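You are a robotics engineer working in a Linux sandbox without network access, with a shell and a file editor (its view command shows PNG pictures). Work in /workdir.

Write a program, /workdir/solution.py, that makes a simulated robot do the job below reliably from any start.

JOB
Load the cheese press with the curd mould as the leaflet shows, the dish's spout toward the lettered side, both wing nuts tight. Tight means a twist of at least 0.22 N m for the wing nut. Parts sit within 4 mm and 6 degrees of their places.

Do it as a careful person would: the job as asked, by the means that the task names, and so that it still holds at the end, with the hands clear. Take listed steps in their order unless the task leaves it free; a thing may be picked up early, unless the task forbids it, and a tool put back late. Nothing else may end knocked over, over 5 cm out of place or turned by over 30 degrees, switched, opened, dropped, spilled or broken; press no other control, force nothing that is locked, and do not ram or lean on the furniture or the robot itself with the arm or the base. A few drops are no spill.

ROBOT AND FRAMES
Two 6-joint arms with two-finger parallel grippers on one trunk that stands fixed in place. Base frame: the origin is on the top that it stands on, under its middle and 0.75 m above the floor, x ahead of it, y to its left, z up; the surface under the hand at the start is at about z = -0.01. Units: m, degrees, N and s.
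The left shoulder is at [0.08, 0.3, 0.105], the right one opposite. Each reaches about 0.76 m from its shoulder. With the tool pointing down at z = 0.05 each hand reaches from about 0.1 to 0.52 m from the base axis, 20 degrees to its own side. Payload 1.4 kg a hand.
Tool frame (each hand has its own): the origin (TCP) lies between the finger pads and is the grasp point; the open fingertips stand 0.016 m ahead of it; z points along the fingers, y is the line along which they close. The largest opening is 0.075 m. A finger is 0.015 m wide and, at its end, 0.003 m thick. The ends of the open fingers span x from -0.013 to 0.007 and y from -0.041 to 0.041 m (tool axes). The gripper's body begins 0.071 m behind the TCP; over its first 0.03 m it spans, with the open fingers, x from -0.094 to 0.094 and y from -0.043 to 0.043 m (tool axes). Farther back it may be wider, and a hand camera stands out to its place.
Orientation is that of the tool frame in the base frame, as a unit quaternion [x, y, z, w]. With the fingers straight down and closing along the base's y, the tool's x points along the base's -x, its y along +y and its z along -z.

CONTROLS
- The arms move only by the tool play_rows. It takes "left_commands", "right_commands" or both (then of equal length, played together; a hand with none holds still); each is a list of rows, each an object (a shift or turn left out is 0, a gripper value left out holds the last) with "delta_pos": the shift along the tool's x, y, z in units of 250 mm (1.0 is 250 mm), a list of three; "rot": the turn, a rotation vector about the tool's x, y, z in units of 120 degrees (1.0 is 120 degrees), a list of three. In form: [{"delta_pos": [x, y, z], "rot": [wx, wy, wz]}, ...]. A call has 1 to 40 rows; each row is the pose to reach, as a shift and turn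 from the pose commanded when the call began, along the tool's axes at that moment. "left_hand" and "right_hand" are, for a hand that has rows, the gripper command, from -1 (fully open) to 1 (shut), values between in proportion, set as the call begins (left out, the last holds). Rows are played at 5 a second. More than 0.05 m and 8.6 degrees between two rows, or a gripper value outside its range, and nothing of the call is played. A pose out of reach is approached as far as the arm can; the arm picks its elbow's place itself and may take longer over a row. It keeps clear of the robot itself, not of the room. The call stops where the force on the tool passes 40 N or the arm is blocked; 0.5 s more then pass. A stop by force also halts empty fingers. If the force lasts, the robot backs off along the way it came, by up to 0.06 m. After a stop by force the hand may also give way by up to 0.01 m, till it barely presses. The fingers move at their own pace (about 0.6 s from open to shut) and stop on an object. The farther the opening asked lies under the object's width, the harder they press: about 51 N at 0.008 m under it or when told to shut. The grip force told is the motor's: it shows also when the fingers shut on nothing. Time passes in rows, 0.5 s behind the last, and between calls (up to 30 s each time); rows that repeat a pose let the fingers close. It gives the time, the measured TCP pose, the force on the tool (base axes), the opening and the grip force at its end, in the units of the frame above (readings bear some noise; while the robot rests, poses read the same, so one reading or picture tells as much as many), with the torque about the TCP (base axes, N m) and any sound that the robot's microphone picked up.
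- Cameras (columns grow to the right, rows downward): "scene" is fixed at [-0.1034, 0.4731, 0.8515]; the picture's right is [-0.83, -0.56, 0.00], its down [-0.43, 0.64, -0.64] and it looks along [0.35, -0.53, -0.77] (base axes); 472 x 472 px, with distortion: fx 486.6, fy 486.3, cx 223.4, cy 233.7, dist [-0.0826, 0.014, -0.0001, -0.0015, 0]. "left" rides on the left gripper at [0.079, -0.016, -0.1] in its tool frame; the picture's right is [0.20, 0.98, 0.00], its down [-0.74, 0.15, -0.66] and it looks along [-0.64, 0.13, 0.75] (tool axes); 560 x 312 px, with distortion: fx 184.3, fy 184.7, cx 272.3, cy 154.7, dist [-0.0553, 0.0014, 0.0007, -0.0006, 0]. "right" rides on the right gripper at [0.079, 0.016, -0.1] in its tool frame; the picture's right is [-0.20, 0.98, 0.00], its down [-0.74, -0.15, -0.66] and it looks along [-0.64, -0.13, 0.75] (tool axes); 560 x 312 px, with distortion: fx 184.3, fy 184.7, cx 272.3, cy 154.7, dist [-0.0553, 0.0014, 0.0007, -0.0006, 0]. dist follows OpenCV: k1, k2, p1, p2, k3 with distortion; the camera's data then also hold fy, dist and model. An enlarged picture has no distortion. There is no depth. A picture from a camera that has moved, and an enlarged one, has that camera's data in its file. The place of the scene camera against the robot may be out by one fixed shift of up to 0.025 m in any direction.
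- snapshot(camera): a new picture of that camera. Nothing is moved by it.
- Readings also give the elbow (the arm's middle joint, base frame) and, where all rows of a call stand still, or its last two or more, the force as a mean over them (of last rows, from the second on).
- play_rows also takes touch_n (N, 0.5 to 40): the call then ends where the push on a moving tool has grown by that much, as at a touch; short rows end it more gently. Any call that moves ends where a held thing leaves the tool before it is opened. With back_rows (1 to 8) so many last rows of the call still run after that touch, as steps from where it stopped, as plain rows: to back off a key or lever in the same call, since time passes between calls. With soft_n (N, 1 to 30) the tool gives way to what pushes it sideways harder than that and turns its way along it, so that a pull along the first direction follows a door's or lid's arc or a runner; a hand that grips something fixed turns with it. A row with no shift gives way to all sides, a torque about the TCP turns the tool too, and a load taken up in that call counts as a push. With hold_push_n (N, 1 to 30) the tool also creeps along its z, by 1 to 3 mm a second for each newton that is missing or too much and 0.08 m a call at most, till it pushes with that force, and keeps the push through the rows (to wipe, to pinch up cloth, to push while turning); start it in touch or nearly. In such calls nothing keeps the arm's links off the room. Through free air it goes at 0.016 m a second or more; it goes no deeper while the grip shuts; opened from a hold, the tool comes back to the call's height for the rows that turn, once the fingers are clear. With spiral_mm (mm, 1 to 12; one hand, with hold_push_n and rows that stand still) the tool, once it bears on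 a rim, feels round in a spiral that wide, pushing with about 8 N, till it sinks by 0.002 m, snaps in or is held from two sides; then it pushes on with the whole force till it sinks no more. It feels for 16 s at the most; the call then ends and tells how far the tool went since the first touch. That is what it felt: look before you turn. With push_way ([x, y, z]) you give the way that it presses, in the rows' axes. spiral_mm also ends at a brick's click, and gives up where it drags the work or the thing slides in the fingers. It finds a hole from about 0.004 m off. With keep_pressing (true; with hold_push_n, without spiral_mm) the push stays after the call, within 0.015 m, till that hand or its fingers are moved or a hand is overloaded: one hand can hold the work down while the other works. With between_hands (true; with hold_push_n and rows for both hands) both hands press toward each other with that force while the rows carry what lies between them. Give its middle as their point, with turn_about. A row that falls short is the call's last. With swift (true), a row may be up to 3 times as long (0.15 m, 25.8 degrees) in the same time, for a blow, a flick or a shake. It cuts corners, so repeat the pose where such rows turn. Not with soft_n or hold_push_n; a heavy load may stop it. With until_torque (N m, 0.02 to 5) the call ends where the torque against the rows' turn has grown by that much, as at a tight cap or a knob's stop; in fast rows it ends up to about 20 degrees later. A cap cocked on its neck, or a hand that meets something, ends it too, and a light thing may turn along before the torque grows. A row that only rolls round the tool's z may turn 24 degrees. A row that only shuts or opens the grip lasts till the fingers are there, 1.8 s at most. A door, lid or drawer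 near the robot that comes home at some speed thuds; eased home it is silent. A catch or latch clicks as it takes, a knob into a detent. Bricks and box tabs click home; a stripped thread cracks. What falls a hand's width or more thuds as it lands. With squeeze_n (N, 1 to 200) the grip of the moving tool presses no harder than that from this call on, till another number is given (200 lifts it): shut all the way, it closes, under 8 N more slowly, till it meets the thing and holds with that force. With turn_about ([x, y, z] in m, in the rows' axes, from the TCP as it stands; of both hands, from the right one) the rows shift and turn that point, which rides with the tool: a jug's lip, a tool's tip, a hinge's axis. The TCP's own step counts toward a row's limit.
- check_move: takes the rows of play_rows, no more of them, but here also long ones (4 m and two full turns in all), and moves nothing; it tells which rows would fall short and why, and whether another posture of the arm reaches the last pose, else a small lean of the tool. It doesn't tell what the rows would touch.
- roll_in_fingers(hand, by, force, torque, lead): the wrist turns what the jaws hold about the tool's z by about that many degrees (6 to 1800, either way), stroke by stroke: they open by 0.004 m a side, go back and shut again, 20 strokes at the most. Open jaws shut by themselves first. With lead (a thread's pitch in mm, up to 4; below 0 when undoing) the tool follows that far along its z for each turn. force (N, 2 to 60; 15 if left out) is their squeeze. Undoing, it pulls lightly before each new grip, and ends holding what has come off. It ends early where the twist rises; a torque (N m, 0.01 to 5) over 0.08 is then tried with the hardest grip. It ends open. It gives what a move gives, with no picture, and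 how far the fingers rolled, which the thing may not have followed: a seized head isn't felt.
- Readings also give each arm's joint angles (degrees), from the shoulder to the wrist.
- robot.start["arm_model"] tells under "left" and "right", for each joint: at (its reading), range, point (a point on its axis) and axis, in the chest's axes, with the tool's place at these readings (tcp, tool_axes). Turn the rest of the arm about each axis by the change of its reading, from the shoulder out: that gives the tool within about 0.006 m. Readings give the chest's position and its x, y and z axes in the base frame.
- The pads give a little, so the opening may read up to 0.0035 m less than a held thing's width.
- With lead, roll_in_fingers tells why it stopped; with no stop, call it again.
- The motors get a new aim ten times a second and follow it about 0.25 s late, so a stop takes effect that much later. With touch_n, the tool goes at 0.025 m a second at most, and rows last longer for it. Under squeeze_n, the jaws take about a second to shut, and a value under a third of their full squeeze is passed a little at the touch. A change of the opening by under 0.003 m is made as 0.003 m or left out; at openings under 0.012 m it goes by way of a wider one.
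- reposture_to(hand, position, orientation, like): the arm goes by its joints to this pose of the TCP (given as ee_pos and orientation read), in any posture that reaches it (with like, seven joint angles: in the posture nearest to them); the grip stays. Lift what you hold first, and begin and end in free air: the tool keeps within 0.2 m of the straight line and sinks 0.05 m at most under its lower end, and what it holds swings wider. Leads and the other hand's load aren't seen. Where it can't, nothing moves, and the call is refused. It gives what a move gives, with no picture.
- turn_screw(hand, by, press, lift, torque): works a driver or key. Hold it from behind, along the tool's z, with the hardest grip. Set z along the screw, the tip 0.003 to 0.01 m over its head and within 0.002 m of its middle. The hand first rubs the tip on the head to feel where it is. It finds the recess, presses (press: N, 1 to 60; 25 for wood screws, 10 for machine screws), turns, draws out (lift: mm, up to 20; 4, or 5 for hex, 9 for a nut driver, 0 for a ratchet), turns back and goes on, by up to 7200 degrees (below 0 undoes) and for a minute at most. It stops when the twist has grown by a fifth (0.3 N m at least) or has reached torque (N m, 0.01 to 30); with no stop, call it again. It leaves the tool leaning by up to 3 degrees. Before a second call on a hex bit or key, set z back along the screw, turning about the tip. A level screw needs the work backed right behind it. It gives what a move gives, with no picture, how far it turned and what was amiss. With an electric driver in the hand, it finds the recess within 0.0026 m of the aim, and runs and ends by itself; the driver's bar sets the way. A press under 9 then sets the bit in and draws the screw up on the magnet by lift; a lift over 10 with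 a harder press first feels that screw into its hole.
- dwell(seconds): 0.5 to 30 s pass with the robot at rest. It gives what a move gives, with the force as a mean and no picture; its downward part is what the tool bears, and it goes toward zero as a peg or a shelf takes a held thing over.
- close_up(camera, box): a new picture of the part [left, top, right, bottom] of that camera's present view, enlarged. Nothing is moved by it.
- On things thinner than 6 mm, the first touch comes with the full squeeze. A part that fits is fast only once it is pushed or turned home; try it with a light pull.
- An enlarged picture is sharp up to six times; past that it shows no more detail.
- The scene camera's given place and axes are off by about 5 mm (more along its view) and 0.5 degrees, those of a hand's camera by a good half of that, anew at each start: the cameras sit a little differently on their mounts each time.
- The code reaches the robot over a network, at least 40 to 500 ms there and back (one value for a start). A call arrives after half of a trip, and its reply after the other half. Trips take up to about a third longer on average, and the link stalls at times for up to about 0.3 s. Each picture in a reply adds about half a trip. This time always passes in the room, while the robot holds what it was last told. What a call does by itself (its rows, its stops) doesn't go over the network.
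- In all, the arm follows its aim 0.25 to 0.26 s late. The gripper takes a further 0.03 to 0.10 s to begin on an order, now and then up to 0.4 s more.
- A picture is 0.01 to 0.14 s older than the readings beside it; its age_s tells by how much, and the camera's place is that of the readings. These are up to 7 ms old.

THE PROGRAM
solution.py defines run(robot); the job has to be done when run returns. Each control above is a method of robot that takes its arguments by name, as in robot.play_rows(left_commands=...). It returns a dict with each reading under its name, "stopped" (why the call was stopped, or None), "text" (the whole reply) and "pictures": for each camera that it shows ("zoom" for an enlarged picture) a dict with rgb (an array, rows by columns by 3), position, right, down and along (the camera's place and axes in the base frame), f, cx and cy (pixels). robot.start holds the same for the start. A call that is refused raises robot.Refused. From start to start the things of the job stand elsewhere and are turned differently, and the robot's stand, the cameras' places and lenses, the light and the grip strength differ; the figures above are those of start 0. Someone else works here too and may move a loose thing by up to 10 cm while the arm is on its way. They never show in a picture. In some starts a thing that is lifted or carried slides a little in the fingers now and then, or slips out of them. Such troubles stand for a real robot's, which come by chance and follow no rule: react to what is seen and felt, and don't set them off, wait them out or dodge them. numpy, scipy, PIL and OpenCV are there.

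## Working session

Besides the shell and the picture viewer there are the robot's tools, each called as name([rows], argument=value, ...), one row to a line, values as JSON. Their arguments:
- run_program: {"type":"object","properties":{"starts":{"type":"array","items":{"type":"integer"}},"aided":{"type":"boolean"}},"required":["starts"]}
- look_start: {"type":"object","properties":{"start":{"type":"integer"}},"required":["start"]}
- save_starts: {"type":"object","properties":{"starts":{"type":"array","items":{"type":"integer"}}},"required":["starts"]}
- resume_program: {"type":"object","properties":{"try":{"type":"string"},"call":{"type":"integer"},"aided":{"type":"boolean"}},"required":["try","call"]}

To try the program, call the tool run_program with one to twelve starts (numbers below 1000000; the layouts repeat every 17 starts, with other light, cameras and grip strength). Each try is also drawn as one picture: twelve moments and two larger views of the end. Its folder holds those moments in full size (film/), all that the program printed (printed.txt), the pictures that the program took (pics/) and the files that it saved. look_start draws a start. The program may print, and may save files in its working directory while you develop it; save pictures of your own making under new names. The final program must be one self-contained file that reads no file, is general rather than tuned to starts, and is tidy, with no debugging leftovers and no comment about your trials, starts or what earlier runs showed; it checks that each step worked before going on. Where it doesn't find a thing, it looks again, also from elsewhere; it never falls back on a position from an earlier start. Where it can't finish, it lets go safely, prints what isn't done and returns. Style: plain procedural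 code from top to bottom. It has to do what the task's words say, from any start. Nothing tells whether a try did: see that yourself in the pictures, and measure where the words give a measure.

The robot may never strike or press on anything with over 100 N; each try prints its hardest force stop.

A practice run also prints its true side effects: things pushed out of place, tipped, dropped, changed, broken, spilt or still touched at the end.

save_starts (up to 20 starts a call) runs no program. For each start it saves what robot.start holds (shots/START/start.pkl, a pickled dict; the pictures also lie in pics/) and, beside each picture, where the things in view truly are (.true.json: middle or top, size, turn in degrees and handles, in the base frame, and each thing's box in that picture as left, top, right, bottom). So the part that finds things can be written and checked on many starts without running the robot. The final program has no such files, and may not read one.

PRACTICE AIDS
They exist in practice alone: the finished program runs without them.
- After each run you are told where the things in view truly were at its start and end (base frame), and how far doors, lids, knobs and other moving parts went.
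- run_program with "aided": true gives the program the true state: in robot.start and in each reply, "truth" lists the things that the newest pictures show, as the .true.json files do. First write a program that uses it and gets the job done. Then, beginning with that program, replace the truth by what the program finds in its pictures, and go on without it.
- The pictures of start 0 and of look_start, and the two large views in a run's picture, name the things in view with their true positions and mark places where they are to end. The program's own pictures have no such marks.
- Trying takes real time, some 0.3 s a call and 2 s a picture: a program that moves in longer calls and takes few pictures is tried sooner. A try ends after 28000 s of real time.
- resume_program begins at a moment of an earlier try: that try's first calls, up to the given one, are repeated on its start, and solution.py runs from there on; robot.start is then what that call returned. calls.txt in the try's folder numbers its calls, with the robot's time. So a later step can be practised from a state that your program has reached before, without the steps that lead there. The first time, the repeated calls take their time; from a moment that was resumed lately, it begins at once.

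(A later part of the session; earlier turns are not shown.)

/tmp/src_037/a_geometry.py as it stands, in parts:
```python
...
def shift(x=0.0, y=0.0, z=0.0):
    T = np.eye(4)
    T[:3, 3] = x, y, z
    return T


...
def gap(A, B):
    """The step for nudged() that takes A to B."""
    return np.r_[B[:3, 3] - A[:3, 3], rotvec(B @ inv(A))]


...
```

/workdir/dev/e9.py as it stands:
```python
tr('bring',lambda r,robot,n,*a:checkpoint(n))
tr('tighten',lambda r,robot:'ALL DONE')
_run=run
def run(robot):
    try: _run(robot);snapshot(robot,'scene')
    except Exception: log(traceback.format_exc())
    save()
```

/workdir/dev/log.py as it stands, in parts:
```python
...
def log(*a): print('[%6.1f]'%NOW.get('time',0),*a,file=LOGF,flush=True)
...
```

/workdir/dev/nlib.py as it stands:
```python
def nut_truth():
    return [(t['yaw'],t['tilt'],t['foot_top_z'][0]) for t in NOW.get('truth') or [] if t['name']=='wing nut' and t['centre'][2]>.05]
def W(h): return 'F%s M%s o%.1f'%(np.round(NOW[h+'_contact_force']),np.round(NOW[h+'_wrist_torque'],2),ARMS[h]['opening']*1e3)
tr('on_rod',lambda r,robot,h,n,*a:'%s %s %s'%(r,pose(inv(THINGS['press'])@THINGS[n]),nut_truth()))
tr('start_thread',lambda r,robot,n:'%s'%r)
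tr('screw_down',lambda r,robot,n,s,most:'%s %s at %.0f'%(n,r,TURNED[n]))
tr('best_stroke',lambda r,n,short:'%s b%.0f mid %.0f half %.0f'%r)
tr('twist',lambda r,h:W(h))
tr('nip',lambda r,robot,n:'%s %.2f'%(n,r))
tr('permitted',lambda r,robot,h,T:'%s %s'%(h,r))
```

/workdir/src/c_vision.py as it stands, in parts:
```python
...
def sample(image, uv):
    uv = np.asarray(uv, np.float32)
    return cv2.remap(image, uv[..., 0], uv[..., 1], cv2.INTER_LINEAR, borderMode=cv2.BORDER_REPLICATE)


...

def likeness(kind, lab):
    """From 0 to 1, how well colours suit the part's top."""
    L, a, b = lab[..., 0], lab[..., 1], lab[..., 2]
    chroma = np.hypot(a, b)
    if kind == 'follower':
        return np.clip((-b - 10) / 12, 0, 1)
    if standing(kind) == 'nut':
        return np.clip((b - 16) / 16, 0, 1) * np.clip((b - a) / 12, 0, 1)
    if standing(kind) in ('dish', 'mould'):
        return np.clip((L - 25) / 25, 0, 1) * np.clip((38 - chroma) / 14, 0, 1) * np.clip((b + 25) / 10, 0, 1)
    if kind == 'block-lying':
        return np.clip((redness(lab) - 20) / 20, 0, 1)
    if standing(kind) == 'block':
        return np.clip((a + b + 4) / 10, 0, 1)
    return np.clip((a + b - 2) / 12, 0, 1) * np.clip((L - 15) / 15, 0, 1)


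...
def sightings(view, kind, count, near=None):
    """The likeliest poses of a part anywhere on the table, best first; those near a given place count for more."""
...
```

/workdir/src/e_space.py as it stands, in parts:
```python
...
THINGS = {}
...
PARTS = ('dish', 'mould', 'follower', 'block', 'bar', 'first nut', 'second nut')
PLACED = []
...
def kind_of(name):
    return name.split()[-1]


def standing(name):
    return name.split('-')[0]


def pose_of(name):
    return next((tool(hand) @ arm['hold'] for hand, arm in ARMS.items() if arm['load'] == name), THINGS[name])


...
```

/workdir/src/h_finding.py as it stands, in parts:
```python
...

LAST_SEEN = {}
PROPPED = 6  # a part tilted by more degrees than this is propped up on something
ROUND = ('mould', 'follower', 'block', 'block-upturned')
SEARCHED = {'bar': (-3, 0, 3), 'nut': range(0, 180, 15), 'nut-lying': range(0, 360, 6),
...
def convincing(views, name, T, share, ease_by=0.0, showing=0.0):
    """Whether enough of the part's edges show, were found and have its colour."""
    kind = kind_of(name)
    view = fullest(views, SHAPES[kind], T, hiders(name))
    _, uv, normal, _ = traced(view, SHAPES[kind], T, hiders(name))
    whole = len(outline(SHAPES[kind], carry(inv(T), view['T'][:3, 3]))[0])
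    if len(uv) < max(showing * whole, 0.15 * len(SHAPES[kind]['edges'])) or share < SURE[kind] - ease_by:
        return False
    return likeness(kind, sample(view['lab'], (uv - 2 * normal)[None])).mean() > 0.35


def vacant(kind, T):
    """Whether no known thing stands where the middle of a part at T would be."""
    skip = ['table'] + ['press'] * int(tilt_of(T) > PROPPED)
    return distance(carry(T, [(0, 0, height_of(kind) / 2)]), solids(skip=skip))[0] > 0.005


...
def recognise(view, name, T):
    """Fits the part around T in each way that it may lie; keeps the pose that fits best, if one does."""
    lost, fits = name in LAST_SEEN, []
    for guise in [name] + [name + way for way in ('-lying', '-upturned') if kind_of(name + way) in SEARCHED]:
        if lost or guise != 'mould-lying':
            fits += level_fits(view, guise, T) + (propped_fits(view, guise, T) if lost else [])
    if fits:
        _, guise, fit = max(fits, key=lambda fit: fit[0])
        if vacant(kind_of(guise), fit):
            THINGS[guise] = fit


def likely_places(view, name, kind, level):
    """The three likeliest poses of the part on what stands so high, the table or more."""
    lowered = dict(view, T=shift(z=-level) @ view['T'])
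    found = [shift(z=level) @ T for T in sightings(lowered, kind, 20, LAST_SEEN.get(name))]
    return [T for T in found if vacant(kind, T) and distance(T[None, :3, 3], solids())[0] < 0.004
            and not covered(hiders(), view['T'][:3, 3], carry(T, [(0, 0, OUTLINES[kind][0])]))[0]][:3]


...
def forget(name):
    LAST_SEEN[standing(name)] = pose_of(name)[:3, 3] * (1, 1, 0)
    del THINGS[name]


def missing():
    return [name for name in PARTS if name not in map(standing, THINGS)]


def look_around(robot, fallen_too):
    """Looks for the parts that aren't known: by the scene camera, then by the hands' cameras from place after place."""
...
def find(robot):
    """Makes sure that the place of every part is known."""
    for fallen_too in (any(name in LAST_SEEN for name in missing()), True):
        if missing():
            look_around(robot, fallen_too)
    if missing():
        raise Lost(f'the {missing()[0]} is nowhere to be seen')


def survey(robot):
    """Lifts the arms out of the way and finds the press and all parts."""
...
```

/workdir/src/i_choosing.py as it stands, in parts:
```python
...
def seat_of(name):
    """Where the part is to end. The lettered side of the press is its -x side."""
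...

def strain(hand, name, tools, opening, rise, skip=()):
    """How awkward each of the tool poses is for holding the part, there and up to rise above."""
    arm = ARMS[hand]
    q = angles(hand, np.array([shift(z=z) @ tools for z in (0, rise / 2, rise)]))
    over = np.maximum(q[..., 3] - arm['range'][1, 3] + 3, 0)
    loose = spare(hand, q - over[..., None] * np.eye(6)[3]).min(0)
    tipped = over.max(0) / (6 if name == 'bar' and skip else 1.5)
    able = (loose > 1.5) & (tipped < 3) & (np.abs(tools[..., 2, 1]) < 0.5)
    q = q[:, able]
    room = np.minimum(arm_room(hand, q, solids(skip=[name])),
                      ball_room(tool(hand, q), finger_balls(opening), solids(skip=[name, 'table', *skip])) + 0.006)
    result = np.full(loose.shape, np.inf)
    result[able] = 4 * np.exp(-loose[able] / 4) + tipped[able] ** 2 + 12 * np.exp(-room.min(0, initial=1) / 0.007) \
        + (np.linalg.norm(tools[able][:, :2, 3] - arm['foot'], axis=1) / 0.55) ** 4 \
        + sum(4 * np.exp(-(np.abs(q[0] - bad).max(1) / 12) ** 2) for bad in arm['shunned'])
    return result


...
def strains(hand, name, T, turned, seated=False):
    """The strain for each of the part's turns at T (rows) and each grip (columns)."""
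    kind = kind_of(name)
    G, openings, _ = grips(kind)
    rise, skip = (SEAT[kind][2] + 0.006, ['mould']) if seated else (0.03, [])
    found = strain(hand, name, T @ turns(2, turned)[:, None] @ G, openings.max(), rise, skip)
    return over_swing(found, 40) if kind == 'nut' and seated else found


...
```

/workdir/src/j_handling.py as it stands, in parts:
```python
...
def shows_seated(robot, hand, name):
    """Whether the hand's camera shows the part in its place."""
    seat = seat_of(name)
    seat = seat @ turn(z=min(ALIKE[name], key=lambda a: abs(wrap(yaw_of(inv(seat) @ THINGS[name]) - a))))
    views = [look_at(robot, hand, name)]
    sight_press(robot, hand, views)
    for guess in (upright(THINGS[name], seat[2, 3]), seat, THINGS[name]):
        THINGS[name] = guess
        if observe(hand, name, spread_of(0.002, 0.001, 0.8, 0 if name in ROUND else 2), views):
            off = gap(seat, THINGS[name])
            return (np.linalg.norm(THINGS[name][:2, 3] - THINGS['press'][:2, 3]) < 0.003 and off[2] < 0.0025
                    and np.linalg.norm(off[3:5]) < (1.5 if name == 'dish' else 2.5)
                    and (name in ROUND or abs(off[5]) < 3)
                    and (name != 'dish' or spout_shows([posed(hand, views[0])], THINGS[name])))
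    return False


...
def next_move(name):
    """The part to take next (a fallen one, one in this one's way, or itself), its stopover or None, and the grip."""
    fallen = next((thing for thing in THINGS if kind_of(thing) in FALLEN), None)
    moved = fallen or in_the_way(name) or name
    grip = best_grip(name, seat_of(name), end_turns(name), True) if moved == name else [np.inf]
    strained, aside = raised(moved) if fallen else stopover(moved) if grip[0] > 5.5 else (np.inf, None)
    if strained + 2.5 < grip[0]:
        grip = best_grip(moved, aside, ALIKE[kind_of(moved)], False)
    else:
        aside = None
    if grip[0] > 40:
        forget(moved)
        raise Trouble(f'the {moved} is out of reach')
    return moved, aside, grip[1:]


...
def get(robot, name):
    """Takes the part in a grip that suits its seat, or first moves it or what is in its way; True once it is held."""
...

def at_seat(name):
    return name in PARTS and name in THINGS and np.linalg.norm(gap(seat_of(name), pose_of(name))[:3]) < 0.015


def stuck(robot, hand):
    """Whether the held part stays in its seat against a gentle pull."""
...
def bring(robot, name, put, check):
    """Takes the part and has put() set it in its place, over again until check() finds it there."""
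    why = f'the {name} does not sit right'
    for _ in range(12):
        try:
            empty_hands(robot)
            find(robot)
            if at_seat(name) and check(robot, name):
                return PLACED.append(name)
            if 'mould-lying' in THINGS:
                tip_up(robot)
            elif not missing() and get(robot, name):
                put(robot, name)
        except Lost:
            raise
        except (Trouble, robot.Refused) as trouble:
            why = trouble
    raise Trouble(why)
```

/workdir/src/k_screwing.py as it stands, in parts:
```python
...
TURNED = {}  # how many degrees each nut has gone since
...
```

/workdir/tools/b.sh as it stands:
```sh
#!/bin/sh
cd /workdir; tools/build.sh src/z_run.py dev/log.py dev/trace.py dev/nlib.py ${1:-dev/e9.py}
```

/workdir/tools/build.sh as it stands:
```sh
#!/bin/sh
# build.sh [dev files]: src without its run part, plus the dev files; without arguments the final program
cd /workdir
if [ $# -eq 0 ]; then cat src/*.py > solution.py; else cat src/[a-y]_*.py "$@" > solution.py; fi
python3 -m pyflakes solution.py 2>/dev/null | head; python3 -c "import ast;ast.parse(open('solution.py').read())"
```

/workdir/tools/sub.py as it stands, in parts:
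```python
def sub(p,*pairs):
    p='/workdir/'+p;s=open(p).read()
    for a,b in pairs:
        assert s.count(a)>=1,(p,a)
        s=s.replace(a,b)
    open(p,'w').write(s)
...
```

```bash
cd /workdir && cat src/e_space.py src/f_robot.py
```

```text
# ---------------------------------------------------------------- room to move
# A solid is a frame and an upright prism in it: the half sides a and b of its
# plan, the radius by which that is rounded outward, and its height.

THINGS = {}
BULK = dict(
    press=[(shift(), 0.07, 0.13, 0, 0.034), (shift(), 0.012, 0.155, 0, 0.008)]
    + [(shift(y=y), 0, 0, 0.004, ROD_TOP) for y in RODS],
    dish=[(shift(), 0, 0, 0.058, 0.02), (shift(0.073, 0, 0.011), 0.015, 0.011, 0, 0.009)],
    mould=[(shift(), 0, 0, 0.0425, 0.08)],
    follower=[(shift(), 0, 0, 0.038, 0.008), (shift(), 0, 0, 0.011, 0.028)],
    block=[(shift(), 0, 0, 0.024, 0.05)],
    bar=[(shift(), 0.019, 0.12, 0, 0.018)],
    nut=[(shift(), 0, 0, 0.012, 0.013), (shift(z=0.003), 0.0195, 0, 0.002, 0.0205)],
    leaflet=[(BOARD @ shift(0.03), 0.035, 0.215, 0, 0.3), (shift(0.095), 0.1, 0.215, 0, 0.01)])
BULK.update({kind: [(T @ frame, *sizes) for frame, *sizes in BULK[kind.split('-')[0]]] for kind, T in FALLEN.items()})
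PARTS = ('dish', 'mould', 'follower', 'block', 'bar', 'first nut', 'second nut')
PLACED = []
MARGIN = 0.028  # the room that is kept on the way from place to place


def kind_of(name):
    return name.split()[-1]


def standing(name):
    return name.split('-')[0]


def pose_of(name):
    return next((tool(hand) @ arm['hold'] for hand, arm in ARMS.items() if arm['load'] == name), THINGS[name])


def height_of(name):
    return skin(kind_of(name), np.eye(4))[:, 2].max()


def beam(p, q, radius):
    """A round solid from p to q."""
    z = unit(np.subtract(q, p))
    x = unit(np.cross(z, (0.1, 1.0, 0.01)))
    T = shift(*p)
    T[:3, :3] = np.c_[x, np.cross(z, x), z]
    return T, 0, 0, radius, np.linalg.norm(np.subtract(q, p))


def arm_beams(hand, q=None):
    q = ARMS[hand]['q'] if q is None else q
    places = carry(stand(hand), links(hand, q + ERRORS['mean'][ARMS[hand]['offsets']])[0])
    ends = carry(tool(hand, q), [(-0.044, 0, -0.2), (-0.044, 0, -0.09), (-0.02, 0, -0.03), (-0.09, 0, -0.078),
                                 (0.005, 0, -0.078), (0.1, 0, -0.11)])
    return [beam(places[0], places[1], 0.045), beam(places[1] + 0.02 * UP, places[2], 0.05),
            beam(places[2], places[3], 0.045), beam(ends[0], ends[1], 0.04), beam(ends[1], ends[2], 0.05),
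            beam(ends[3], ends[4], 0.045), beam(ends[1], ends[5], 0.015)]


def fixtures(more=0.0):
    """The camera's pole and the arms' feet, their upright parts thicker by more."""
    here = stand()
    found = [(here @ shift(z=-0.01), 0, 0, 0.058, 0.055), beam(*carry(here, [(0, 0, 0), (-0.01, 0, 0.12)]), 0.04),
             beam(*carry(here, [(0, 0, 0.05), (-0.1, 0, 0.6)]), 0.035 + more)]
    for hand in HANDS:
        foot = here @ shift(*ARMS[hand]['foot'], -0.01)
        found += [(foot, 0.037, 0.1, 0, 0.028), (foot, 0, 0, 0.048 + more, 0.15)]
    return found


def solids(hand=None, skip=()):
    """Everything that the hand must keep clear of, but for the things in skip."""
    found = fixtures(0.01) + [beam for other in HANDS if hand not in (None, other) for beam in arm_beams(other)]
    if 'table' not in skip:
        found.append((shift(z=-0.1), 2, 2, 0, 0.1))
    for name, T in THINGS.items():
        if name not in skip:
            found += [(T @ frame, *sizes) for frame, *sizes in BULK[kind_of(name)]]
    return found


def distance(P, obstacles):
    """How far each of the points lies outside the solids."""
    result = np.full(P.shape[:-1], 1.0, np.float32)
    P = P.astype(np.float32)
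    for T, a, b, radius, height in obstacles:
        U = inv(T).astype(np.float32)
        x, y, z = (P @ U[k, :3] + U[k, 3] for k in range(3))
        x, y = np.abs(x) - a, np.abs(y) - b
        side = np.hypot(np.maximum(x, 0), np.maximum(y, 0)) + np.minimum(np.maximum(x, y), 0) - radius
        end = np.maximum(-z, z - height)
        outside = np.hypot(np.maximum(side, 0), np.maximum(end, 0))
        result = np.minimum(result, outside + np.minimum(np.maximum(side, end), 0))
    return result


def finger_balls(opening):
    half = [(0.0005, 0.0015, 0.012, 0.004), (0.002, 0.002, 0.002, 0.005), (-0.009, 0.001, 0.001, 0.005),
            (0.001, 0.003, -0.013, 0.007), (-0.02, 0.002, -0.014, 0.006), (-0.002, 0.006, -0.031, 0.01),
            (-0.033, 0.003, -0.031, 0.008), (-0.006, 0.011, -0.052, 0.014), (-0.05, 0.003, -0.049, 0.01),
            (-0.075, 0.003, -0.058, 0.01)]
    return np.array([(x, s * (opening / 2 + y), z, r) for x, y, z, r in half for s in (1, -1)])


def body_balls(hand):
    eye = ARMS[hand]['mount'][:3, 3]
    return np.array([(x, y, -0.077, 0.014) for x in np.linspace(-0.082, -0.005, 5)
                     for y in (-0.031, -0.01, 0.01, 0.031)]
                    + [(-0.045, 0, z, 0.033) for z in (-0.11, -0.14, -0.17)]
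                    + [(x, eye[1] * (x + 0.02) / 0.1, -0.113, 0.012) for x in (-0.005, 0.015, 0.035, 0.055, 0.072)]
                    + [(0.088, eye[1], -0.11, 0.02)])


def skin(kind, T):
    """Points, as balls without a radius, all over a part at pose T."""
    points = []
    for frame, a, b, radius, height in BULK[kind]:
        plan = np.array([(u, v) for u in np.linspace(-a - radius, a + radius, int((a + radius) / 0.011) + 2)
                         for v in np.linspace(-b - radius, b + radius, int((b + radius) / 0.011) + 2)])
        core = np.clip(plan, (-a, -b), (a, b))
        plan = core + unit(plan - core) * np.minimum(np.linalg.norm(plan - core, axis=1, keepdims=True), radius)
        points += [carry(frame, np.c_[plan, np.full(len(plan), z)])
                   for z in np.linspace(0, height, int(height / 0.04) + 2)]
    points = carry(T, np.vstack(points))
    return np.c_[points, np.zeros(len(points))]


def ball_room(T, balls, obstacles):
    """For each tool pose T, the least room that the balls riding on it leave."""
    P = balls[:, :3] @ np.swapaxes(T[..., :3, :3], -1, -2) + T[..., None, :3, 3]
    return (distance(P, obstacles) - balls[:, 3]).min(-1)


def arm_room(hand, q, obstacles):
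    """For each row of joint readings, the least room around the gripper's body and the arm's links."""
    places = carry(stand(hand), links(hand, q + ERRORS['mean'][ARMS[hand]['offsets']])[0])
    shoulder, elbow, wrist, bend = (places[..., k:k + 1, :] for k in range(4))
    T, balls = tool(hand, q), body_balls(hand)
    motor = bend + 0.06 * unit(np.cross(T[..., None, :3, 2], np.cross(bend - wrist, wrist - elbow)))
    on_links = np.concatenate([elbow + (wrist - elbow) * np.linspace(0, 1, 6)[:, None], bend, motor], -2)
    P = balls[:, :3] @ np.swapaxes(T[..., :3, :3], -1, -2) + T[..., None, :3, 3]
    upper = elbow - shoulder
    nearest = shoulder + upper * np.clip(np.sum((P - shoulder) * upper, -1) / ARMS[hand]['upper'] ** 2, 0, 1)[..., None]
    own = np.linalg.norm(P - nearest, axis=-1) - balls[:, 3] - 0.052
    return np.min([ball_room(T, balls, obstacles), own.min(-1), distance(on_links, obstacles).min(-1) - 0.038], 0)


def paced(hand, path, pace):
    """The path of joint angles with steps put in, so that none is longer than pace times a plain row."""
    rows = [path[0]]
    for a, b in zip(path, path[1:]):
        T = links(hand, np.linspace(a, b, 5))[1]
        shifts = np.linalg.norm(np.diff(T[:, :3, 3], axis=0), axis=1)
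        turned = np.degrees(np.linalg.norm(np.diff(T[:, :3, :3], axis=0), axis=(1, 2))) / np.sqrt(2)
        count = 4 * max(shifts.max() / 0.03, turned.max() / 5.4, np.abs(b - a).max() / 32) / pace
        rows += list(np.linspace(a, b, max(1, int(np.ceil(count))) + 1)[1:])
    return np.array(rows)


def ways_to(hand, goal):
    """Some paths to the joint readings goal: straight, over the top at several heights, and bowed in or out."""
    def displaced(q, height, outward=0.0):
        T = tool(hand, q)
        way = turn(z=bearing(hand, T[:3, 3]))[:3, 0]
        return leaned(hand, shift(*(outward * way + max(height - T[2, 3], 0) * UP)) @ T)

    start = ARMS[hand]['q']
    ways, up, down = [[start, goal]], [start], [goal]
    for height in np.arange(min(tool(hand, q)[2, 3] for q in (start, goal)) + 0.025, 0.36, 0.025):
        up = up + [displaced(start, height)] * int(height > tool(hand, start)[2, 3])
        down = [displaced(goal, height)] * int(height > tool(hand, goal)[2, 3]) + down
        ways += [up + [goal], [start] + down, up + down]
        for outward in (-0.14, -0.07, 0.07):
            bow = [displaced(up[-1] + (down[0] - up[-1]) * share, height, outward) for share in (0.2, 0.8)]
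            ways += [up + bow + down, [start] + bow + [goal], up + bow + [goal], [start] + bow + down]
    return [paced(hand, np.array(way), 0.6) for way in ways if spare(hand, np.array(way)[1:-1]).min(initial=9) > 2]


def route(hand, goal):
    """The shortest way to the joint readings goal that keeps clear of everything, or None."""
    arm = ARMS[hand]
    balls, obstacles = finger_balls(arm['opening']), solids(hand, [arm['load']])
    if arm['load']:
        balls = np.vstack([balls, skin(kind_of(arm['load']), arm['hold'])])
    # A loose part may have been put anywhere since it was seen, so the way keeps above them all if it can.
    clutter = [(shift(), 2, 2, 0, max([0] + [height_of(name) for name in PARTS if name not in PLACED + [arm['load']]]))]

    def need(room, slope, most):
        return np.minimum(np.minimum(room[0] + slope, room[-1] + slope[-1] - slope) - 0.002, most)

    best, least = None, 0.5
    for way in sorted(ways_to(hand, goal), key=len):
        T = tool(hand, way)
        room = np.minimum(ball_room(T, balls, obstacles), arm_room(hand, way, obstacles))
        wanted = need(room, 0.002 * np.arange(len(way)), MARGIN)
        height = ball_room(T, balls, clutter)
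        gone = np.r_[0, np.cumsum(np.linalg.norm(np.diff(T[:, :2, 3], axis=0), axis=1))]
        short = max(np.max((wanted - room) / np.maximum(wanted, 0.005)),
                    np.max(need(height, 0.6 * gone, 0.015) - height) / 0.2)
        if room[0] < 0.008:  # out of a tight spot, a way that gets no tighter has to do
            short = min(short, 0.4 + 0.002 * short + 25 * (room[0] - room.min()))
        if short < least:
            best, least = way[1:], short
        if short < 0.02:
            break
    return best


# ---------------------------------------------------------------- moving

NOW = {}
FRICTION = np.array([0.5, 0.85, 0.95, 0.9, 0.65, 0.65])  # degrees by which a joint trails its aim
WIDEST = 0.075


class Trouble(Exception):
    """A step can't be done."""


class Lost(Trouble):
    """A part is out of sight or out of reach for good."""


def note(reply):
    NOW.update(reply)
    for hand in HANDS:
        T = shift(*NOW[hand + '_ee_pos'])
        T[:3, :3] = Rotation.from_quat(NOW[hand + '_orientation']).as_matrix()
        ARMS[hand].update(q=joints(hand, T), opening=NOW[hand + '_opening'])
    return reply


def loosen(hand, degrees):
    """Lets the joints' offsets drift a little, as they do with posture and load, and the first by its backlash."""
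    k = np.arange(21)[ARMS[hand]['offsets']]
    ERRORS['cov'][k, k] += np.maximum(degrees * np.array([0.5, 0.6, 0.7, 1, 1, 1]), (0.15, 0, 0, 0, 0, 0)) ** 2


def steady(robot, hand, aim):
    """Gives the arm a known aim again, after a stop has reset it."""
    arm = ARMS[hand]
    arm.update(aim=in_range(hand, aim), lead=np.zeros(6))
    T = links(hand, arm['aim'])[1]
    try:
        note(robot.reposture_to(hand=hand, position=T[:3, 3].tolist(), like=list(NOW[hand + '_joint angles']),
                                orientation=Rotation.from_matrix(T[:3, :3]).as_quat().tolist()))
    except robot.Refused:
        arm['aim'] = arm['q']


def rows_for(hand, aims):
    """Joint aims as rows, whose rotation vectors run on without a jump past half a turn."""
    rows, last = [], np.zeros(3)
    for T in inv(links(hand, ARMS[hand]['aim'])[1]) @ links(hand, aims)[1]:
        last = min((rotvec(T), rotvec(T) - 360 * unit(rotvec(T))), key=lambda v: np.linalg.norm(v - last))
        rows.append(dict(delta_pos=(T[:3, 3] / 0.25).tolist(), rot=(last / 120).tolist()))
    return {hand + '_commands': rows}


def play(robot, hand, aims, **how):
    """Plays joint aims as rows; False if the robot stopped short."""
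    arm = ARMS[hand]
    for first in range(0, len(aims), 40):
        part, before = aims[first:first + 40], arm['q']
        reply = note(robot.play_rows(**rows_for(hand, part), **how))
        moved = np.abs(arm['q'] - before)
        loosen(hand, min(0.06 * np.sqrt(moved.max()), 0.4) + min(0.012 * moved[:3].max(), 0.5))
        if reply['stopped'] or 'out of reach' in reply['text']:
            arm['halt'] = reply['stopped'] or 'out of reach'
            steady(robot, hand, arm['q'] + arm['sag'])
            steady(robot, other_than(hand), ARMS[other_than(hand)]['aim'])
            if arm['load'] and 'left the tool' in arm['halt']:
                raise Trouble(f'the {arm["load"]} has slipped out')
            return False
        arm['aim'] = part[-1]
    return True


def in_range(hand, q):
    low, high = ARMS[hand]['range']
    return np.clip(q, low + 1.2, high - 1.2)


def drive(robot, hand, path, pace=1.0, free=True, wait=0, **how):
    """Takes the arm through a path of joint readings after wait rows, each joint's aim leading it by its friction.

    In free air, some of what it then still trails by is taken for sag and made up for from there on.
    """
    arm = ARMS[hand]
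    if spare(hand, np.array(path)).min() < min(spare(hand, arm['q']), 0) - 3:
        raise Trouble(f'the {hand} arm cannot reach so far')
    q = paced(hand, np.vstack([arm['q'], path]), pace)
    aims = [arm['aim']] * (1 + wait)
    for step, goal in zip(np.diff(q, axis=0), q[1:]):
        arm['lead'] = np.clip(arm['lead'] + 8 * step, -FRICTION, FRICTION)
        aims.append(in_range(hand, goal + arm['lead'] + arm['sag']))
    done = play(robot, hand, paced(hand, np.array(aims + aims[-1:]), 1.5)[1:], **how)
    if done and free:
        arm['sag'] += 0.3 * np.clip(arm['aim'] - arm['q'] - arm['lead'] - arm['sag'], -2, 2)
    return done


def glide(robot, hand, T, pace=0.4, **how):
    """Moves the tool to T in a straight line."""
    here = tool(hand)
    step = gap(here, T)
    count = int(np.linalg.norm(step[:3]) / 0.012 + np.linalg.norm(step[3:]) / 5) + 1
    path = [leaned(hand, nudged(here, step * k / count), room=2.0) for k in range(1, count + 1)]
    return drive(robot, hand, path, pace, **how)


def ease(robot, hand, goal, free=True):
    """A short, exact move: the joints' aims quiver about the goal less and less, which undoes their friction."""
    arm, rows = ARMS[hand], 20
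    k = np.arange(rows)[:, None]
    middle = arm['q'] + (goal - arm['q']) * np.minimum((k + 1) / (0.4 * rows), 1) + arm['sag']
    quiver = FRICTION * (1, 1, -1, 1, 1, 1) * (1.3 - 0.8 * k / rows) * (-1) ** (k // 2)
    aims = in_range(hand, np.vstack([middle + quiver, middle[-1]]))
    arm['lead'] = np.zeros(6)
    done = play(robot, hand, paced(hand, np.vstack([arm['aim'], aims]), 1.5)[1:])
    if done and free:
        arm['sag'] += 0.85 * np.clip(arm['aim'] - arm['q'] - arm['sag'], -1.5, 1.5)
    return done


def settle(robot, hand, T, within=0.001, marks=((0, 0, 0.01),), tries=4):
    """Corrects the tool's pose till some points that ride on it are within so much of their places; gives the miss."""
    arm, goal = ARMS[hand], leaned(hand, T, carry(T, marks).mean(0), 2.5)
    T, start, sag = tool(hand, goal), tool(hand), arm['sag'].copy()
    if np.linalg.norm(gap(start, T)[:3]) > 0.008:
        glide(robot, hand, T)
        if np.linalg.norm(gap(tool(hand), T)[:3]) > 0.02:
            arm.update(sag=sag, shunned=arm['shunned'] + [goal])
            glide(robot, hand, start)
            raise Trouble(f'the {hand} arm was held up')
        sag = arm['sag'].copy()
    for attempt in range(tries + 1):
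        off = np.linalg.norm((carry(tool(hand), marks) - carry(T, marks)) * (1, 1, 0.6), axis=1).max()
        if off < within and np.linalg.norm(gap(tool(hand), T)[3:]) < 0.4 + 600 * within or attempt == tries:
            break
        if not ease(robot, hand, goal):
            break
    if off > within + 0.002:
        arm['sag'] = sag
    return off


def jaws_at(hand, opening):
    """The order for the jaws; with a squeeze given they shut gently."""
    return {hand + '_hand': float(np.clip(1 - 2 * opening / WIDEST, -1, 1)), 'squeeze_n': 200}


def jaws(robot, hand, opening):
    return play(robot, hand, np.tile(ARMS[hand]['aim'], (3, 1)), **jaws_at(hand, opening))


def travel(robot, hand, goal):
    """Goes to the joint readings goal by a clear way, with the other arm out of it, and backs off if it is held up."""
    arm = ARMS[hand]
    if goal is not arm['rest']:
        park(robot, other_than(hand))
    way, sag, start = route(hand, goal), arm['sag'].copy(), arm['q']
    if way is None:
        arm['shunned'].append(goal)
        raise Trouble(f'there is no clear way for the {hand} arm')
    arm['parked'] = False
    if not drive(robot, hand, way, 0.8 if arm['load'] else 1.2):
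        raise Trouble(f'the {hand} arm was stopped')
    if np.linalg.norm(gap(tool(hand), tool(hand, goal))[:3]) > 0.035:
        arm['sag'] = sag
        passed = np.vstack([start, way[:np.argmin(np.linalg.norm(way - arm['q'], axis=1))]])
        drive(robot, hand, passed[::-1][:5], 0.6, free=False)
        raise Trouble(f'the {hand} arm was held up')
    arm['parked'] = goal is arm['rest']


def park(robot, hand):
    if not ARMS[hand]['parked']:
        travel(robot, hand, ARMS[hand]['rest'])


def wake(robot):
    """Sets up what is kept of the robot."""
    learn_arms(robot.start)
    note(robot.start)
    for kept in (THINGS, PLACED, LAST_SEEN, TURNED):
        kept.clear()
    for arm in ARMS.values():
        arm.update(aim=arm['q'], lead=np.zeros(6), sag=np.zeros(6), load=None, hold=None, parked=False, sighted=False,
                   halt=None, shunned=[])
    learn_cameras(robot.start)
```

```bash
cd /workdir && cat tools/sl.sh; tools/sl.sh 046_82 0 330 170 | grep -E "shows_seated|observe (dish|mould|follower) True|sink|stir|check_hold|TROUBLE|sight_press" | awk 'NR>8' | tail -62
```

```text
#!/bin/sh
awk -F'[][]' -v a=$2 -v b=$3 '$2>a && $2<b' /workdir/runs/$(echo $1 | sed 's/_/_start/')/log.txt | tr -s ' ' | cut -c1-${4:-130}
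[ 131.9] check_hold True part [119.5 432.1 32.8] y-47.0 t0.9
[ 143.2] check_hold True part [-0.8 -1.4 61.2] y179.7 t0.4
[ 143.2] sight_press True [ 0.8 -1. -0.3 -5.4 4.2 4.9]
[ 146.3] check_hold True part [ 1.1 -0.9 48.3] y179.6 t0.4
[ 146.3] sight_press True [ 0.8 -1.1 -0.2 -5.6 4.1 4.9]
[ 162.6] check_hold True part [-0.6 -0.1 37.1] y-180.0 t0.1
[ 162.6] sight_press True [ 0.9 -1. 0.4 -6.1 3.9 4.7]
[ 173.1] check_hold True part [ 0.2 0. 37.1] y180.0 t0.2
[ 173.1] sight_press True [ 0.9 -1. 0.4 -6.1 3.8 4.7]
[ 178.9] sink True lifted 1.2 of 6
[ 182.2] sight_press True [ 0.9 -0.9 0.3 -5.7 3.8 5.5]
[ 182.2] observe dish True [-0.2 -0.8 29.6] y-178.7 t0.2
[ 182.2] shows_seated dish True [('whey dish', [0.29, 0.012, 0.033], -90.0)]
[ 189.9] observe mould True [ 97.4 188.8 -0.1] y1.5 t0.3
[ 191.1] observe mould True [ 97. 189. -0.1] y1.5 t0.1
[ 192.5] observe mould True [ 96.8 188.9 -0.1] y1.5 t0.1
[ 195.9] observe mould True [ 96.4 188.3 0.1] y1.5 t0.1
[ 199.9] check_hold True part [ 76.3 184.7 16.3] y1.8 t11.7
[ 207.0] check_hold True part [-8.4 4.5 56.9] y-39.2 t2.5
[ 207.0] sight_press True [ 1.3 -0.2 0.1 -6.4 4.1 6.1]
[ 207.0] observe dish True [ 0.9 -1.5 28.9] y-178.7 t0.1
[ 220.0] check_hold True part [-4.7 0.6 42.3] y-38.7 t2.1
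[ 220.0] sight_press True [ 1. 0.1 -0.1 -6. 3.9 5.7]
[ 220.0] observe dish True [ 1.2 -1.7 28. ] y-178.7 t0.2
[ 235.9] check_hold True part [ 0.5 0.3 36.5] y-38.6 t0.3
[ 235.9] sight_press True [ 1.1 0.2 -0.6 -5.5 3.7 5.6]
[ 235.9] observe dish True [ 1.4 -1.8 27.4] y-178.7 t0.2
[ 252.0] check_hold True part [ 0. -1.2 41.2] y-38.8 t0.2
[ 252.0] sight_press True [ 0.9 0.3 -0.5 -5.6 3.7 5.6]
[ 252.0] observe dish True [ 1.4 -1.8 27. ] y-178.7 t0.4
[ 258.4] sink True lifted 0.3 of 5
[ 261.6] sight_press True [ 1. 0.2 -0.6 -5.6 3.8 5.5]
[ 261.6] observe mould True [ 0.8 -2. 30. ] y-38.5 t0.5
[ 261.6] shows_seated mould True [('curd mould', [0.304, 0.013, 0.066], 52.0)]
[ 293.3] observe follower True [114.3 -25. 0. ] y1.5 t0.0
[ 293.3] observe follower True [114.4 -25. 0. ] y1.5 t0.0
[ 295.9] observe follower True [114.9 -25.6 -0. ] y1.5 t0.0
[ 304.1] observe follower True [114.6 -25. 0.1] y1.5 t0.0
[ 309.2] observe follower True [114.6 -25.2 0.1] y1.5 t0.0
[ 313.1] check_hold True part [114.3 -25.1 33.8] y1.5 t1.0
```

```bash
cd /workdir && tools/sl.sh 046_82 330 460 170 | grep -E "shows_seated|observe (dish|mould|follower) |sink|stir|check_hold|TROUBLE|ease|jaws" | head -40; cat > /tmp/seat.py <<'E'
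import re,glob
import numpy as np
for part in ('dish','mould','follower','block','bar'):
    X=[]
    for f in sorted(glob.glob('/workdir/runs/0[34][4-9]_*/log.txt')):
        L=open(f).read().split('\n')
        for k,l in enumerate(L):
            if 'shows_seated '+part in l:
                m=re.search(r'observe \w+ True \[\s*([-\d.]+)\s+([-\d.]+)\s+([-\d.]+)\s*\] y([-\d.]+) t([-\d.]+)',L[k-1])
                if m: X.append([float(x) for x in m.groups()]+['True' in l[:60]])
                if 'True' not in l[:60]: print(f.split('/')[-2],L[k-1][:90])
                break
    X=np.array(X);r=np.hypot(X[:,0],X[:,1])
    print(part,len(X),np.percentile(r,[50,90,97,100]).round(1),np.percentile(X[:,2],[0,10,50,90,100]),np.percentile(X[:,4],[50,90,100]),X[:,5].mean())
E
python3 /tmp/seat.py
```

```text
[ 330.8] check_hold True part [ -1.8 1.5 132.6] y-128.7 t0.6
[ 330.8] observe mould True [-1.4 0.1 30. ] y-38.5 t0.3
[ 335.1] check_hold True part [ 2.9 -2.4 122.5] y-129.2 t8.4
[ 335.1] observe mould True [-0.2 1.3 30. ] y-38.5 t0.4
[ 348.7] check_hold True part [ -1.1 0.4 112.2] y-128.9 t1.9
[ 348.7] observe mould True [-1.5 0.5 30.1] y-38.5 t0.4
[ 364.9] check_hold True part [ 0.5 -0.9 112. ] y-128.3 t2.6
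[ 364.9] observe mould True [-1.7 0.6 30.6] y-38.5 t0.4
[ 371.2] ease right miss [-0.6 0.6 0.4 -0.1 -0. 0.2] F[ 0. 1. -0.]
[ 376.0] ease right miss [-0.8 0.8 2.8 0.1 -0.1 0.3] F[2. 1. 0.]
[ 376.0] sink True lifted 15.8 of 26
[ 382.1] ease right miss [-0.3 0.4 5.1 0.5 -0.2 0.1] F[0. 2. 0.]
[ 386.9] ease right miss [-0.6 0.6 8.9 1. -0.4 0.1] F[2. 0. 0.]
[ 388.3] jaws right 0.038 -> 0.0378 0N call 181
[ 390.2] observe follower True [-3.3 1.8 84.7] y-128.3 t0.2
[ 390.2] shows_seated follower False [('follower plate', [0.302, 0.015, 0.094], -71.0)]
[ 401.6] observe follower True [-2.6 2.9 84.9] y-128.3 t0.3
[ 401.6] shows_seated follower False [('follower plate', [0.302, 0.015, 0.094], -71.0)]
[ 411.8] observe follower True [-3.2 1.9 84.3] y-128.3 t0.1
[ 411.8] shows_seated follower False [('follower plate', [0.302, 0.015, 0.094], -71.0)]
[ 411.8] TROUBLE the follower is out of reach
[ 417.8] jaws right 0.075 -> 0.0750 0N call 196
[ 423.7] jaws left 0.075 -> 0.0746 0N call 206
[ 449.4] jaws right 0.075 -> 0.0750 0N call 219
034_start41 [ 137.7]   observe dish True [-0.9  0.4 30. ] y-179.9 t0.7
037_start58 [ 158.2]   observe dish True [-0.8 -0.4 30.1] y-179.8 t0.9
046_start67 [ 200.6]   observe dish True [ 1.  -0.3 27.9] y-179.9 t0.4
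046_start75 [ 192.8]   observe dish False [ 0.1 -1.3 30. ] y-179.9 t0.4
dish 46 [1.  1.5 1.6 1.8] [26.5  28.   29.6  29.95 30.1 ] [0.3  0.75 1.3 ] 0.9347826086956522
mould 47 [1.3 2.1 2.3 3. ] [27.6  28.72 31.4  31.8  32.  ] [0.3 0.6 0.9] 1.0
036_start48 [ 433.4]   observe follower False [ 0.2  2.7 86.4] y-130.3 t0.9
046_start82 [ 390.2]   observe follower True [-3.3  1.8 84.7] y-128.3 t0.2
follower 46 [1.1 1.7 2.  3.8] [84.6 84.8 85.  85.4 86. ] [0.4 0.5 0.7] 0.9782608695652174
034_start41 [ 531.5]   observe block True [ 3.9  0.9 95.1] y141.1 t0.5
block 46 [0.8 1.6 2.2 4. ] [92.5  92.85 93.3  94.1  95.1 ] [0.65 1.   1.2 ] 0.9782608695652174
046_start80 [ 648.1]   observe bar False [  0.5   1.7 143. ] y0.3 t0.6
bar 44 [1.2 1.7 2.  2. ] [140.2  141.73 142.95 144.27 144.7 ] [0.35 0.8  1.  ] 1.0
```

```bash
cd /workdir && python3 - <<'E'
import sys; sys.path.insert(0,'tools')
from sub import *
sub('src/h_finding.py',
("""LAST_SEEN = {}
""","""LAST_SEEN = {}
GIVEN_UP = []  # each part and place that has had to be forgotten
"""),
("""    return likeness(kind, sample(view['lab'], (uv - 2 * normal)[None])).mean() > 0.35
""","""    return likeness(kind, unshaded(sample(view['lab'], (uv - 2 * normal)[None]))).mean() > 0.35 - ease_by


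def mirage(view, name, place):
    \"\"\"Whether the part has been sought at this place in vain so often that the camera is likely deceived.\"\"\"
    misses = sum(other == name and np.linalg.norm((there - place)[:2]) < 0.04 for other, there in GIVEN_UP)
    return misses > (1 if view['camera'] == 'scene' else 2)
"""),
("""        if vacant(kind_of(guise), fit):
""","""        if vacant(kind_of(guise), fit) and not mirage(view, name, fit[:3, 3]):
"""),
("""    found = [shift(z=level) @ T for T in sightings(lowered, kind, 20, LAST_SEEN.get(name))]
""","""    near = LAST_SEEN[name] if name in LAST_SEEN and not mirage(view, name, LAST_SEEN[name]) else None
    found = [shift(z=level) @ T for T in sightings(lowered, kind, 20, near) if not mirage(view, name, T[:3, 3])]
"""),
("""    del THINGS[name]
""","""    GIVEN_UP.append((standing(name), LAST_SEEN[standing(name)]))
    del THINGS[name]
"""),
("""    for fallen_too in (any(name in LAST_SEEN for name in missing()), True):
        if missing():
            look_around(robot, fallen_too)
    if missing():
""","""    if missing():
        look_around(robot, any(name in LAST_SEEN for name in missing()))
    if missing():
        GIVEN_UP.clear()
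        look_around(robot, True)
    if missing():
"""))
sub('src/c_vision.py',
("""def likeness(kind, lab):
""","""def unshaded(lab):
    \"\"\"The colours, brightened if they lie in shadow.\"\"\"
    gain = np.clip(61 / (lab[..., 0].mean() + 16), 1, 1.5)
    return (lab + (16, 0, 0)) * gain - (16, 0, 0)


def likeness(kind, lab):
"""))
sub('src/f_robot.py',("(THINGS, PLACED, LAST_SEEN, TURNED)","(THINGS, PLACED, LAST_SEEN, GIVEN_UP, TURNED)"))
sub('src/e_space.py',("(-0.02, 0, -0.03), (-0.09","(-0.01, 0, 0.016), (-0.09"))
sub('src/i_choosing.py',("if seated else (0.03, [])","if seated else (0.03, ['mould'] * int(at_seat(name)))"),
("""def strain(hand, name, tools""","""def at_seat(name):
    return name in PARTS and name in THINGS and np.linalg.norm(gap(seat_of(name), pose_of(name))[:3]) < 0.015


def strain(hand, name, tools"""))
sub('src/j_handling.py',("""def at_seat(name):
    return name in PARTS and name in THINGS and np.linalg.norm(gap(seat_of(name), pose_of(name))[:3]) < 0.015


""",""),
("""            off = gap(seat, THINGS[name])
            return (np.linalg.norm(THINGS[name][:2, 3] - THINGS['press'][:2, 3]) < 0.003 and""","""            off = gap(seat, THINGS[name])
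            play = 0.0045 if name in ('mould', 'follower') else 0.003  # the block draws these two to the middle
            return (np.linalg.norm(THINGS[name][:2, 3] - THINGS['press'][:2, 3]) < play and"""),
("""    if grip[0] > 40:
        forget(moved)
""","""    if grip[0] > 40:
        if not at_seat(moved):
            forget(moved)
"""),
("for _ in range(12):\n        try:","for _ in range(16):\n        try:"))
E
cat src/k_screwing.py; tools/build.sh; python3 tools/lint.py; awk 'length>120' src/*.py
```

```text
# ---------------------------------------------------------------- the wing nuts

PITCH = 0.00125
BITE = 0.0016  # how far a nut drops over its rod's end before the thread takes
RUN_DOWN = 360 * (ROD_TOP - BITE - BAR_TOP) / PITCH  # degrees from there to the level bar
TURNED = {}  # how many degrees each nut has gone since
CLEAR_OF_WINGS = 0.06
ASKEW = 32  # degrees by which the wings may stand off the jaws' faces while these grip the hub
# Twists in N m as read, with the wrist's friction of up to 0.15 in them.
SNUG, TIGHT, AMPLE = 0.25, 0.40, 0.50


def start_thread(robot, name):
    """Sets the held nut on its rod and turns it till a pull doesn't take it off."""
    hand = holder(name)
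    arm, TURNED[name] = ARMS[hand], 0.0
    for radius in (0.002, 0.004, 0.005, 0.006):
        found = strain(hand, name, seat_of(name) @ turns(2, ANY_TURN) @ inv(arm['hold']), arm['release'], 0.004)
        _, half, middle = min((worst - half / 10, half, middle) for half in (30, 40, 50)
                              for worst, middle in zip(over_swing(found, half), ANY_TURN))
        seat = line_up(robot, hand, middle + half, 0.005, press_too=False)
        # A rod's end that is met lower than it seemed to be lies farther along the line of sight.
        sight = seat[:3, 3] - (tool(hand) @ arm['mount'])[:3, 3]
        seat = shift(*sight / sight[2] * min(lower(robot, hand, seat, -0.005) + 0.002, 0)) @ seat
        stir(robot, hand, seat, radius)
        pressed = upright(seat, pose_of(name)[2, 3] - 0.005)
        swing = [pressed @ turn(z=-angle) for angle in range(0, 2 * half + 1, 5)]
        drive(robot, hand, [angles(hand, holding_at(hand, T)) for T in swing], free=False)
        down = lifted(hand, swing[-1])
        if lower(robot, hand, swing[-1], down + 0.011) < down + 0.004:
            lower(robot, hand, upright(pose_of(name)), 0)
            return let_go(robot, hand)
        glide(robot, hand, holding_at(hand, shift(z=0.03) @ swing[-1]))
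    raise Trouble(f'the {name} does not take on its thread')


def on_rod(robot, hand, name, press_too=False):
    """Finds how the nut sits on its rod; False if it doesn't show there."""
    views = [look_at(robot, hand, name, 0.012)]
    if press_too:
        sight_press(robot, hand, views)
    for slack, anew in ((spread_of(0.0002, 0.0005, 0.3, 90), False), (spread_of(0.0005, 0.002, 0.3, 90), True)):
        height = np.clip(THINGS[name][2, 3], ROD_TOP - 0.015, ROD_TOP)
        THINGS[name] = shift(*seat_of(name)[:2, 3], height) @ turn(z=yaw_of(THINGS[name]))
        if observe(hand, name, slack, views, anew):
            return True
    return not press_too and on_rod(robot, hand, name, True)


def best_stroke(name, short):
    """The hand that turns the nut most easily, its tool's lean, and the middle and half width of its strokes.

    A short stroke begins square to two flats of the hub, best to those where the fingers come next to the wings.
    """
    leans, middles, choices = np.arange(-35, 36, 5.0), yaw_of(THINGS[name]) + ANY_TURN, []
    tools = shift(*seat_of(name)[:2, 3], THINGS[name][2, 3] + 0.006) @ turns(2, middles)[:, None] @ leaning(leans)
    for hand in HANDS:
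        found = strain(hand, name, tools, CLEAR_OF_WINGS, 0.003, ['bar', 'press']) + (leans / 25) ** 2
        for half in (10, 20) if short else (40, 50, 60):
            poor = [{160: 0, 30: 1.5}.get((a + half) % 180, np.inf) if short else 0 for a in ANY_TURN]
            total = over_swing(found, half) - half / 5 + np.c_[poor]
            m, n = np.unravel_index(np.argmin(total), total.shape)
            choices.append((total[m, n], hand, leans[n], middles[m], half))
    return min(choices)[1:]


def over_nut(name, stroke, angle, rise=0.0):
    """Joint readings with the jaws at the nut's hub or so high above, at that angle of the stroke."""
    hand, lean, middle, _ = stroke
    foot = THINGS[name][:3, 3]
    return leaned(hand, shift(*foot + (0.006 + rise) * UP) @ turn(z=middle + angle) @ leaning(lean), foot, 2.0)


def reach_nut(robot, name, short=False):
    """Takes the better hand over the nut and gives its stroke; None if the nut doesn't show on its rod."""
    bearings_taken(robot, best_stroke(name, short)[0])
    stroke = best_stroke(name, short)
    hand, half = stroke[0], stroke[3]
    jaws(robot, hand, CLEAR_OF_WINGS)
    for angle in (0, min(half, 30), -min(half, 30)):
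        travel(robot, hand, over_nut(name, stroke, angle, 0.035))
        if on_rod(robot, hand, name, True):
            return stroke
    return None


def twist(hand):
    return NOW[hand + '_wrist_torque'][2]


def leave_nut(robot, hand, name):
    jaws(robot, hand, CLEAR_OF_WINGS)
    on_rod(robot, hand, name)
    glide(robot, hand, shift(z=0.04) @ tool(hand))


def screw_down(robot, name, stroke, most):
    """Turns the nut by its hub, stroke by stroke, by so many degrees; True if it came to resist before that."""
    hand, lean, middle, half = stroke

    def swung():
        return wrap(yaw_of(tool(hand) @ inv(leaning(lean))) - middle)

    def wings():
        return yaw_of(THINGS[name]) - middle

    def swing(to, rise=0.0):
        steps = np.linspace(swung(), to, int(abs(to - swung()) / 7.2) + 2)[1:]
        return [over_nut(name, stroke, angle, rise) for angle in steps]

    turned, snug, rise = 0.0, False, 0.03
    for _ in range(int(most / 50) + 5):
        were = wings()
        trailing = (were - half + ASKEW) % 180
        first = half if trailing < 195 - 2 * half else half + trailing - 180
        drive(robot, hand, swing(first, rise), 1.45, wait=3, **jaws_at(hand, CLEAR_OF_WINGS))
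        if rise:
            glide(robot, hand, tool(hand, over_nut(name, stroke, first)), 0.25)
        seen, rise = on_rod(robot, hand, name), 0.0
        slip = wrap(2 * (wings() - were)) / 2
        turned -= slip
        if not seen or turned > most - 10:
            break
        if abs(slip) > 15:
            continue
        settle(robot, hand, tool(hand, over_nut(name, stroke, first)), 0.0025, tries=2)
        before, askew = swung(), wrap(2 * (wings() - swung())) / 2
        path = swing(max(-half, first - most + turned), -0.001)
        snug = not drive(robot, hand, path, 1.45, False, 5, until_torque=0.35, **jaws_at(hand, 0)) or twist(hand) > SNUG
        # The shutting jaws square the nut to the nearest flats of its eight-sided hub.
        gone = before - swung() + (askew - np.copysign(22.5, askew)) * (ARMS[hand]['opening'] < 0.02)
        turned += gone
        THINGS[name] = THINGS[name] @ shift(z=-PITCH * gone / 360) @ turn(z=-gone)
        if snug or turned > most - 10:
            break
    TURNED[name] += turned
    leave_nut(robot, hand, name)
    return snug


def pair_nuts():
    """Gives each nut the rod that it is more easily brought to."""
    one, other = PARTS[5:]
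    totals = []
    for _ in range(2):
        totals.append(sum(min(best_grip(name, seat_of(name), ANY_TURN, True)[0], 9) for name in (one, other)))
        THINGS[one], THINGS[other] = THINGS[other], THINGS[one]
    if totals[1] < totals[0]:
        THINGS[one], THINGS[other] = THINGS[other], THINGS[one]


def run_down(robot, name):
    """Turns the first nut down to the level bar's top, the second till it is snug; False if it isn't on its rod."""
    goal, balks = RUN_DOWN + (900 if name == PARTS[-1] else -150), 0
    for _ in range(8):
        stroke, before = reach_nut(robot, name), TURNED.setdefault(name, 0.0)
        if stroke is None:
            forget(name)
            return False
        snug = screw_down(robot, name, stroke, goal - before)
        balks = balks + 1 if snug and TURNED[name] < before + 45 else 0
        if TURNED[name] > goal - 30 or snug and TURNED[name] > RUN_DOWN - 300 or balks == 3:
            return True
    raise Trouble(f'the {name} does not run down its thread')


def nip(robot, name):
    """Turns the nut on in short steps till it is amply tight or the stroke ends; gives the greatest twist."""
    for _ in range(3):
        were = yaw_of(THINGS[name])
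        stroke = reach_nut(robot, name, short=True)
        slip = wrap(2 * (yaw_of(THINGS[name]) - were)) / 2
        if stroke and abs(slip) < 7:
            break
    else:
        raise Trouble(f'the {name} does not show on its rod')
    hand, half, most = stroke[0], stroke[3], 0.0
    drive(robot, hand, [over_nut(name, stroke, slip + half, 0.03)])
    glide(robot, hand, tool(hand, over_nut(name, stroke, slip + half)), 0.25)
    on_rod(robot, hand, name)
    settle(robot, hand, tool(hand, over_nut(name, stroke, slip + half)), 0.002, tries=2)
    jaws(robot, hand, 0)
    for angle in range(half - 4, -half - 1, -4):
        drive(robot, hand, [over_nut(name, stroke, slip + angle, -0.001)], free=False)
        most = max(most, twist(hand))
        if most > AMPLE:
            break
    leave_nut(robot, hand, name)
    return most


def tighten(robot):
    """Tightens the nuts by turns, since each loads or eases the other, till three in a row were tight."""
    firm, why = 0, 'the nuts do not get tight'
    for name in PARTS[5:] * 8:
        try:
            most = nip(robot, name)
            stroke = most < SNUG and reach_nut(robot, name)
            if stroke:
                screw_down(robot, name, stroke, 540)
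        except (Trouble, robot.Refused) as trouble:
            most, why = 0.0, trouble
        firm = firm + 1 if most > TIGHT else 0
        if firm == 3:
            break
    else:
        raise Trouble(why)
    for name in PARTS[5:]:
        if THINGS[name][2, 3] > ROD_TOP - BITE - 0.002 and TURNED[name] < RUN_DOWN / 2:
            raise Trouble(f'the {name} is stuck above the bar')
unused run
lines 2350 long []
['        print(f\'Stopped, because {trouble}. Not done: {", ".join(undone)}.\')']
```

```bash
cd /workdir && cp solution.py /tmp/final_v2.py && tools/b.sh && df -h . | tail -1 && rm -rf runs/02[0-9]_*/pics runs/01[2-9]_*/pics
```

```text
/dev/vda        252G   15G   67G  18% /
```

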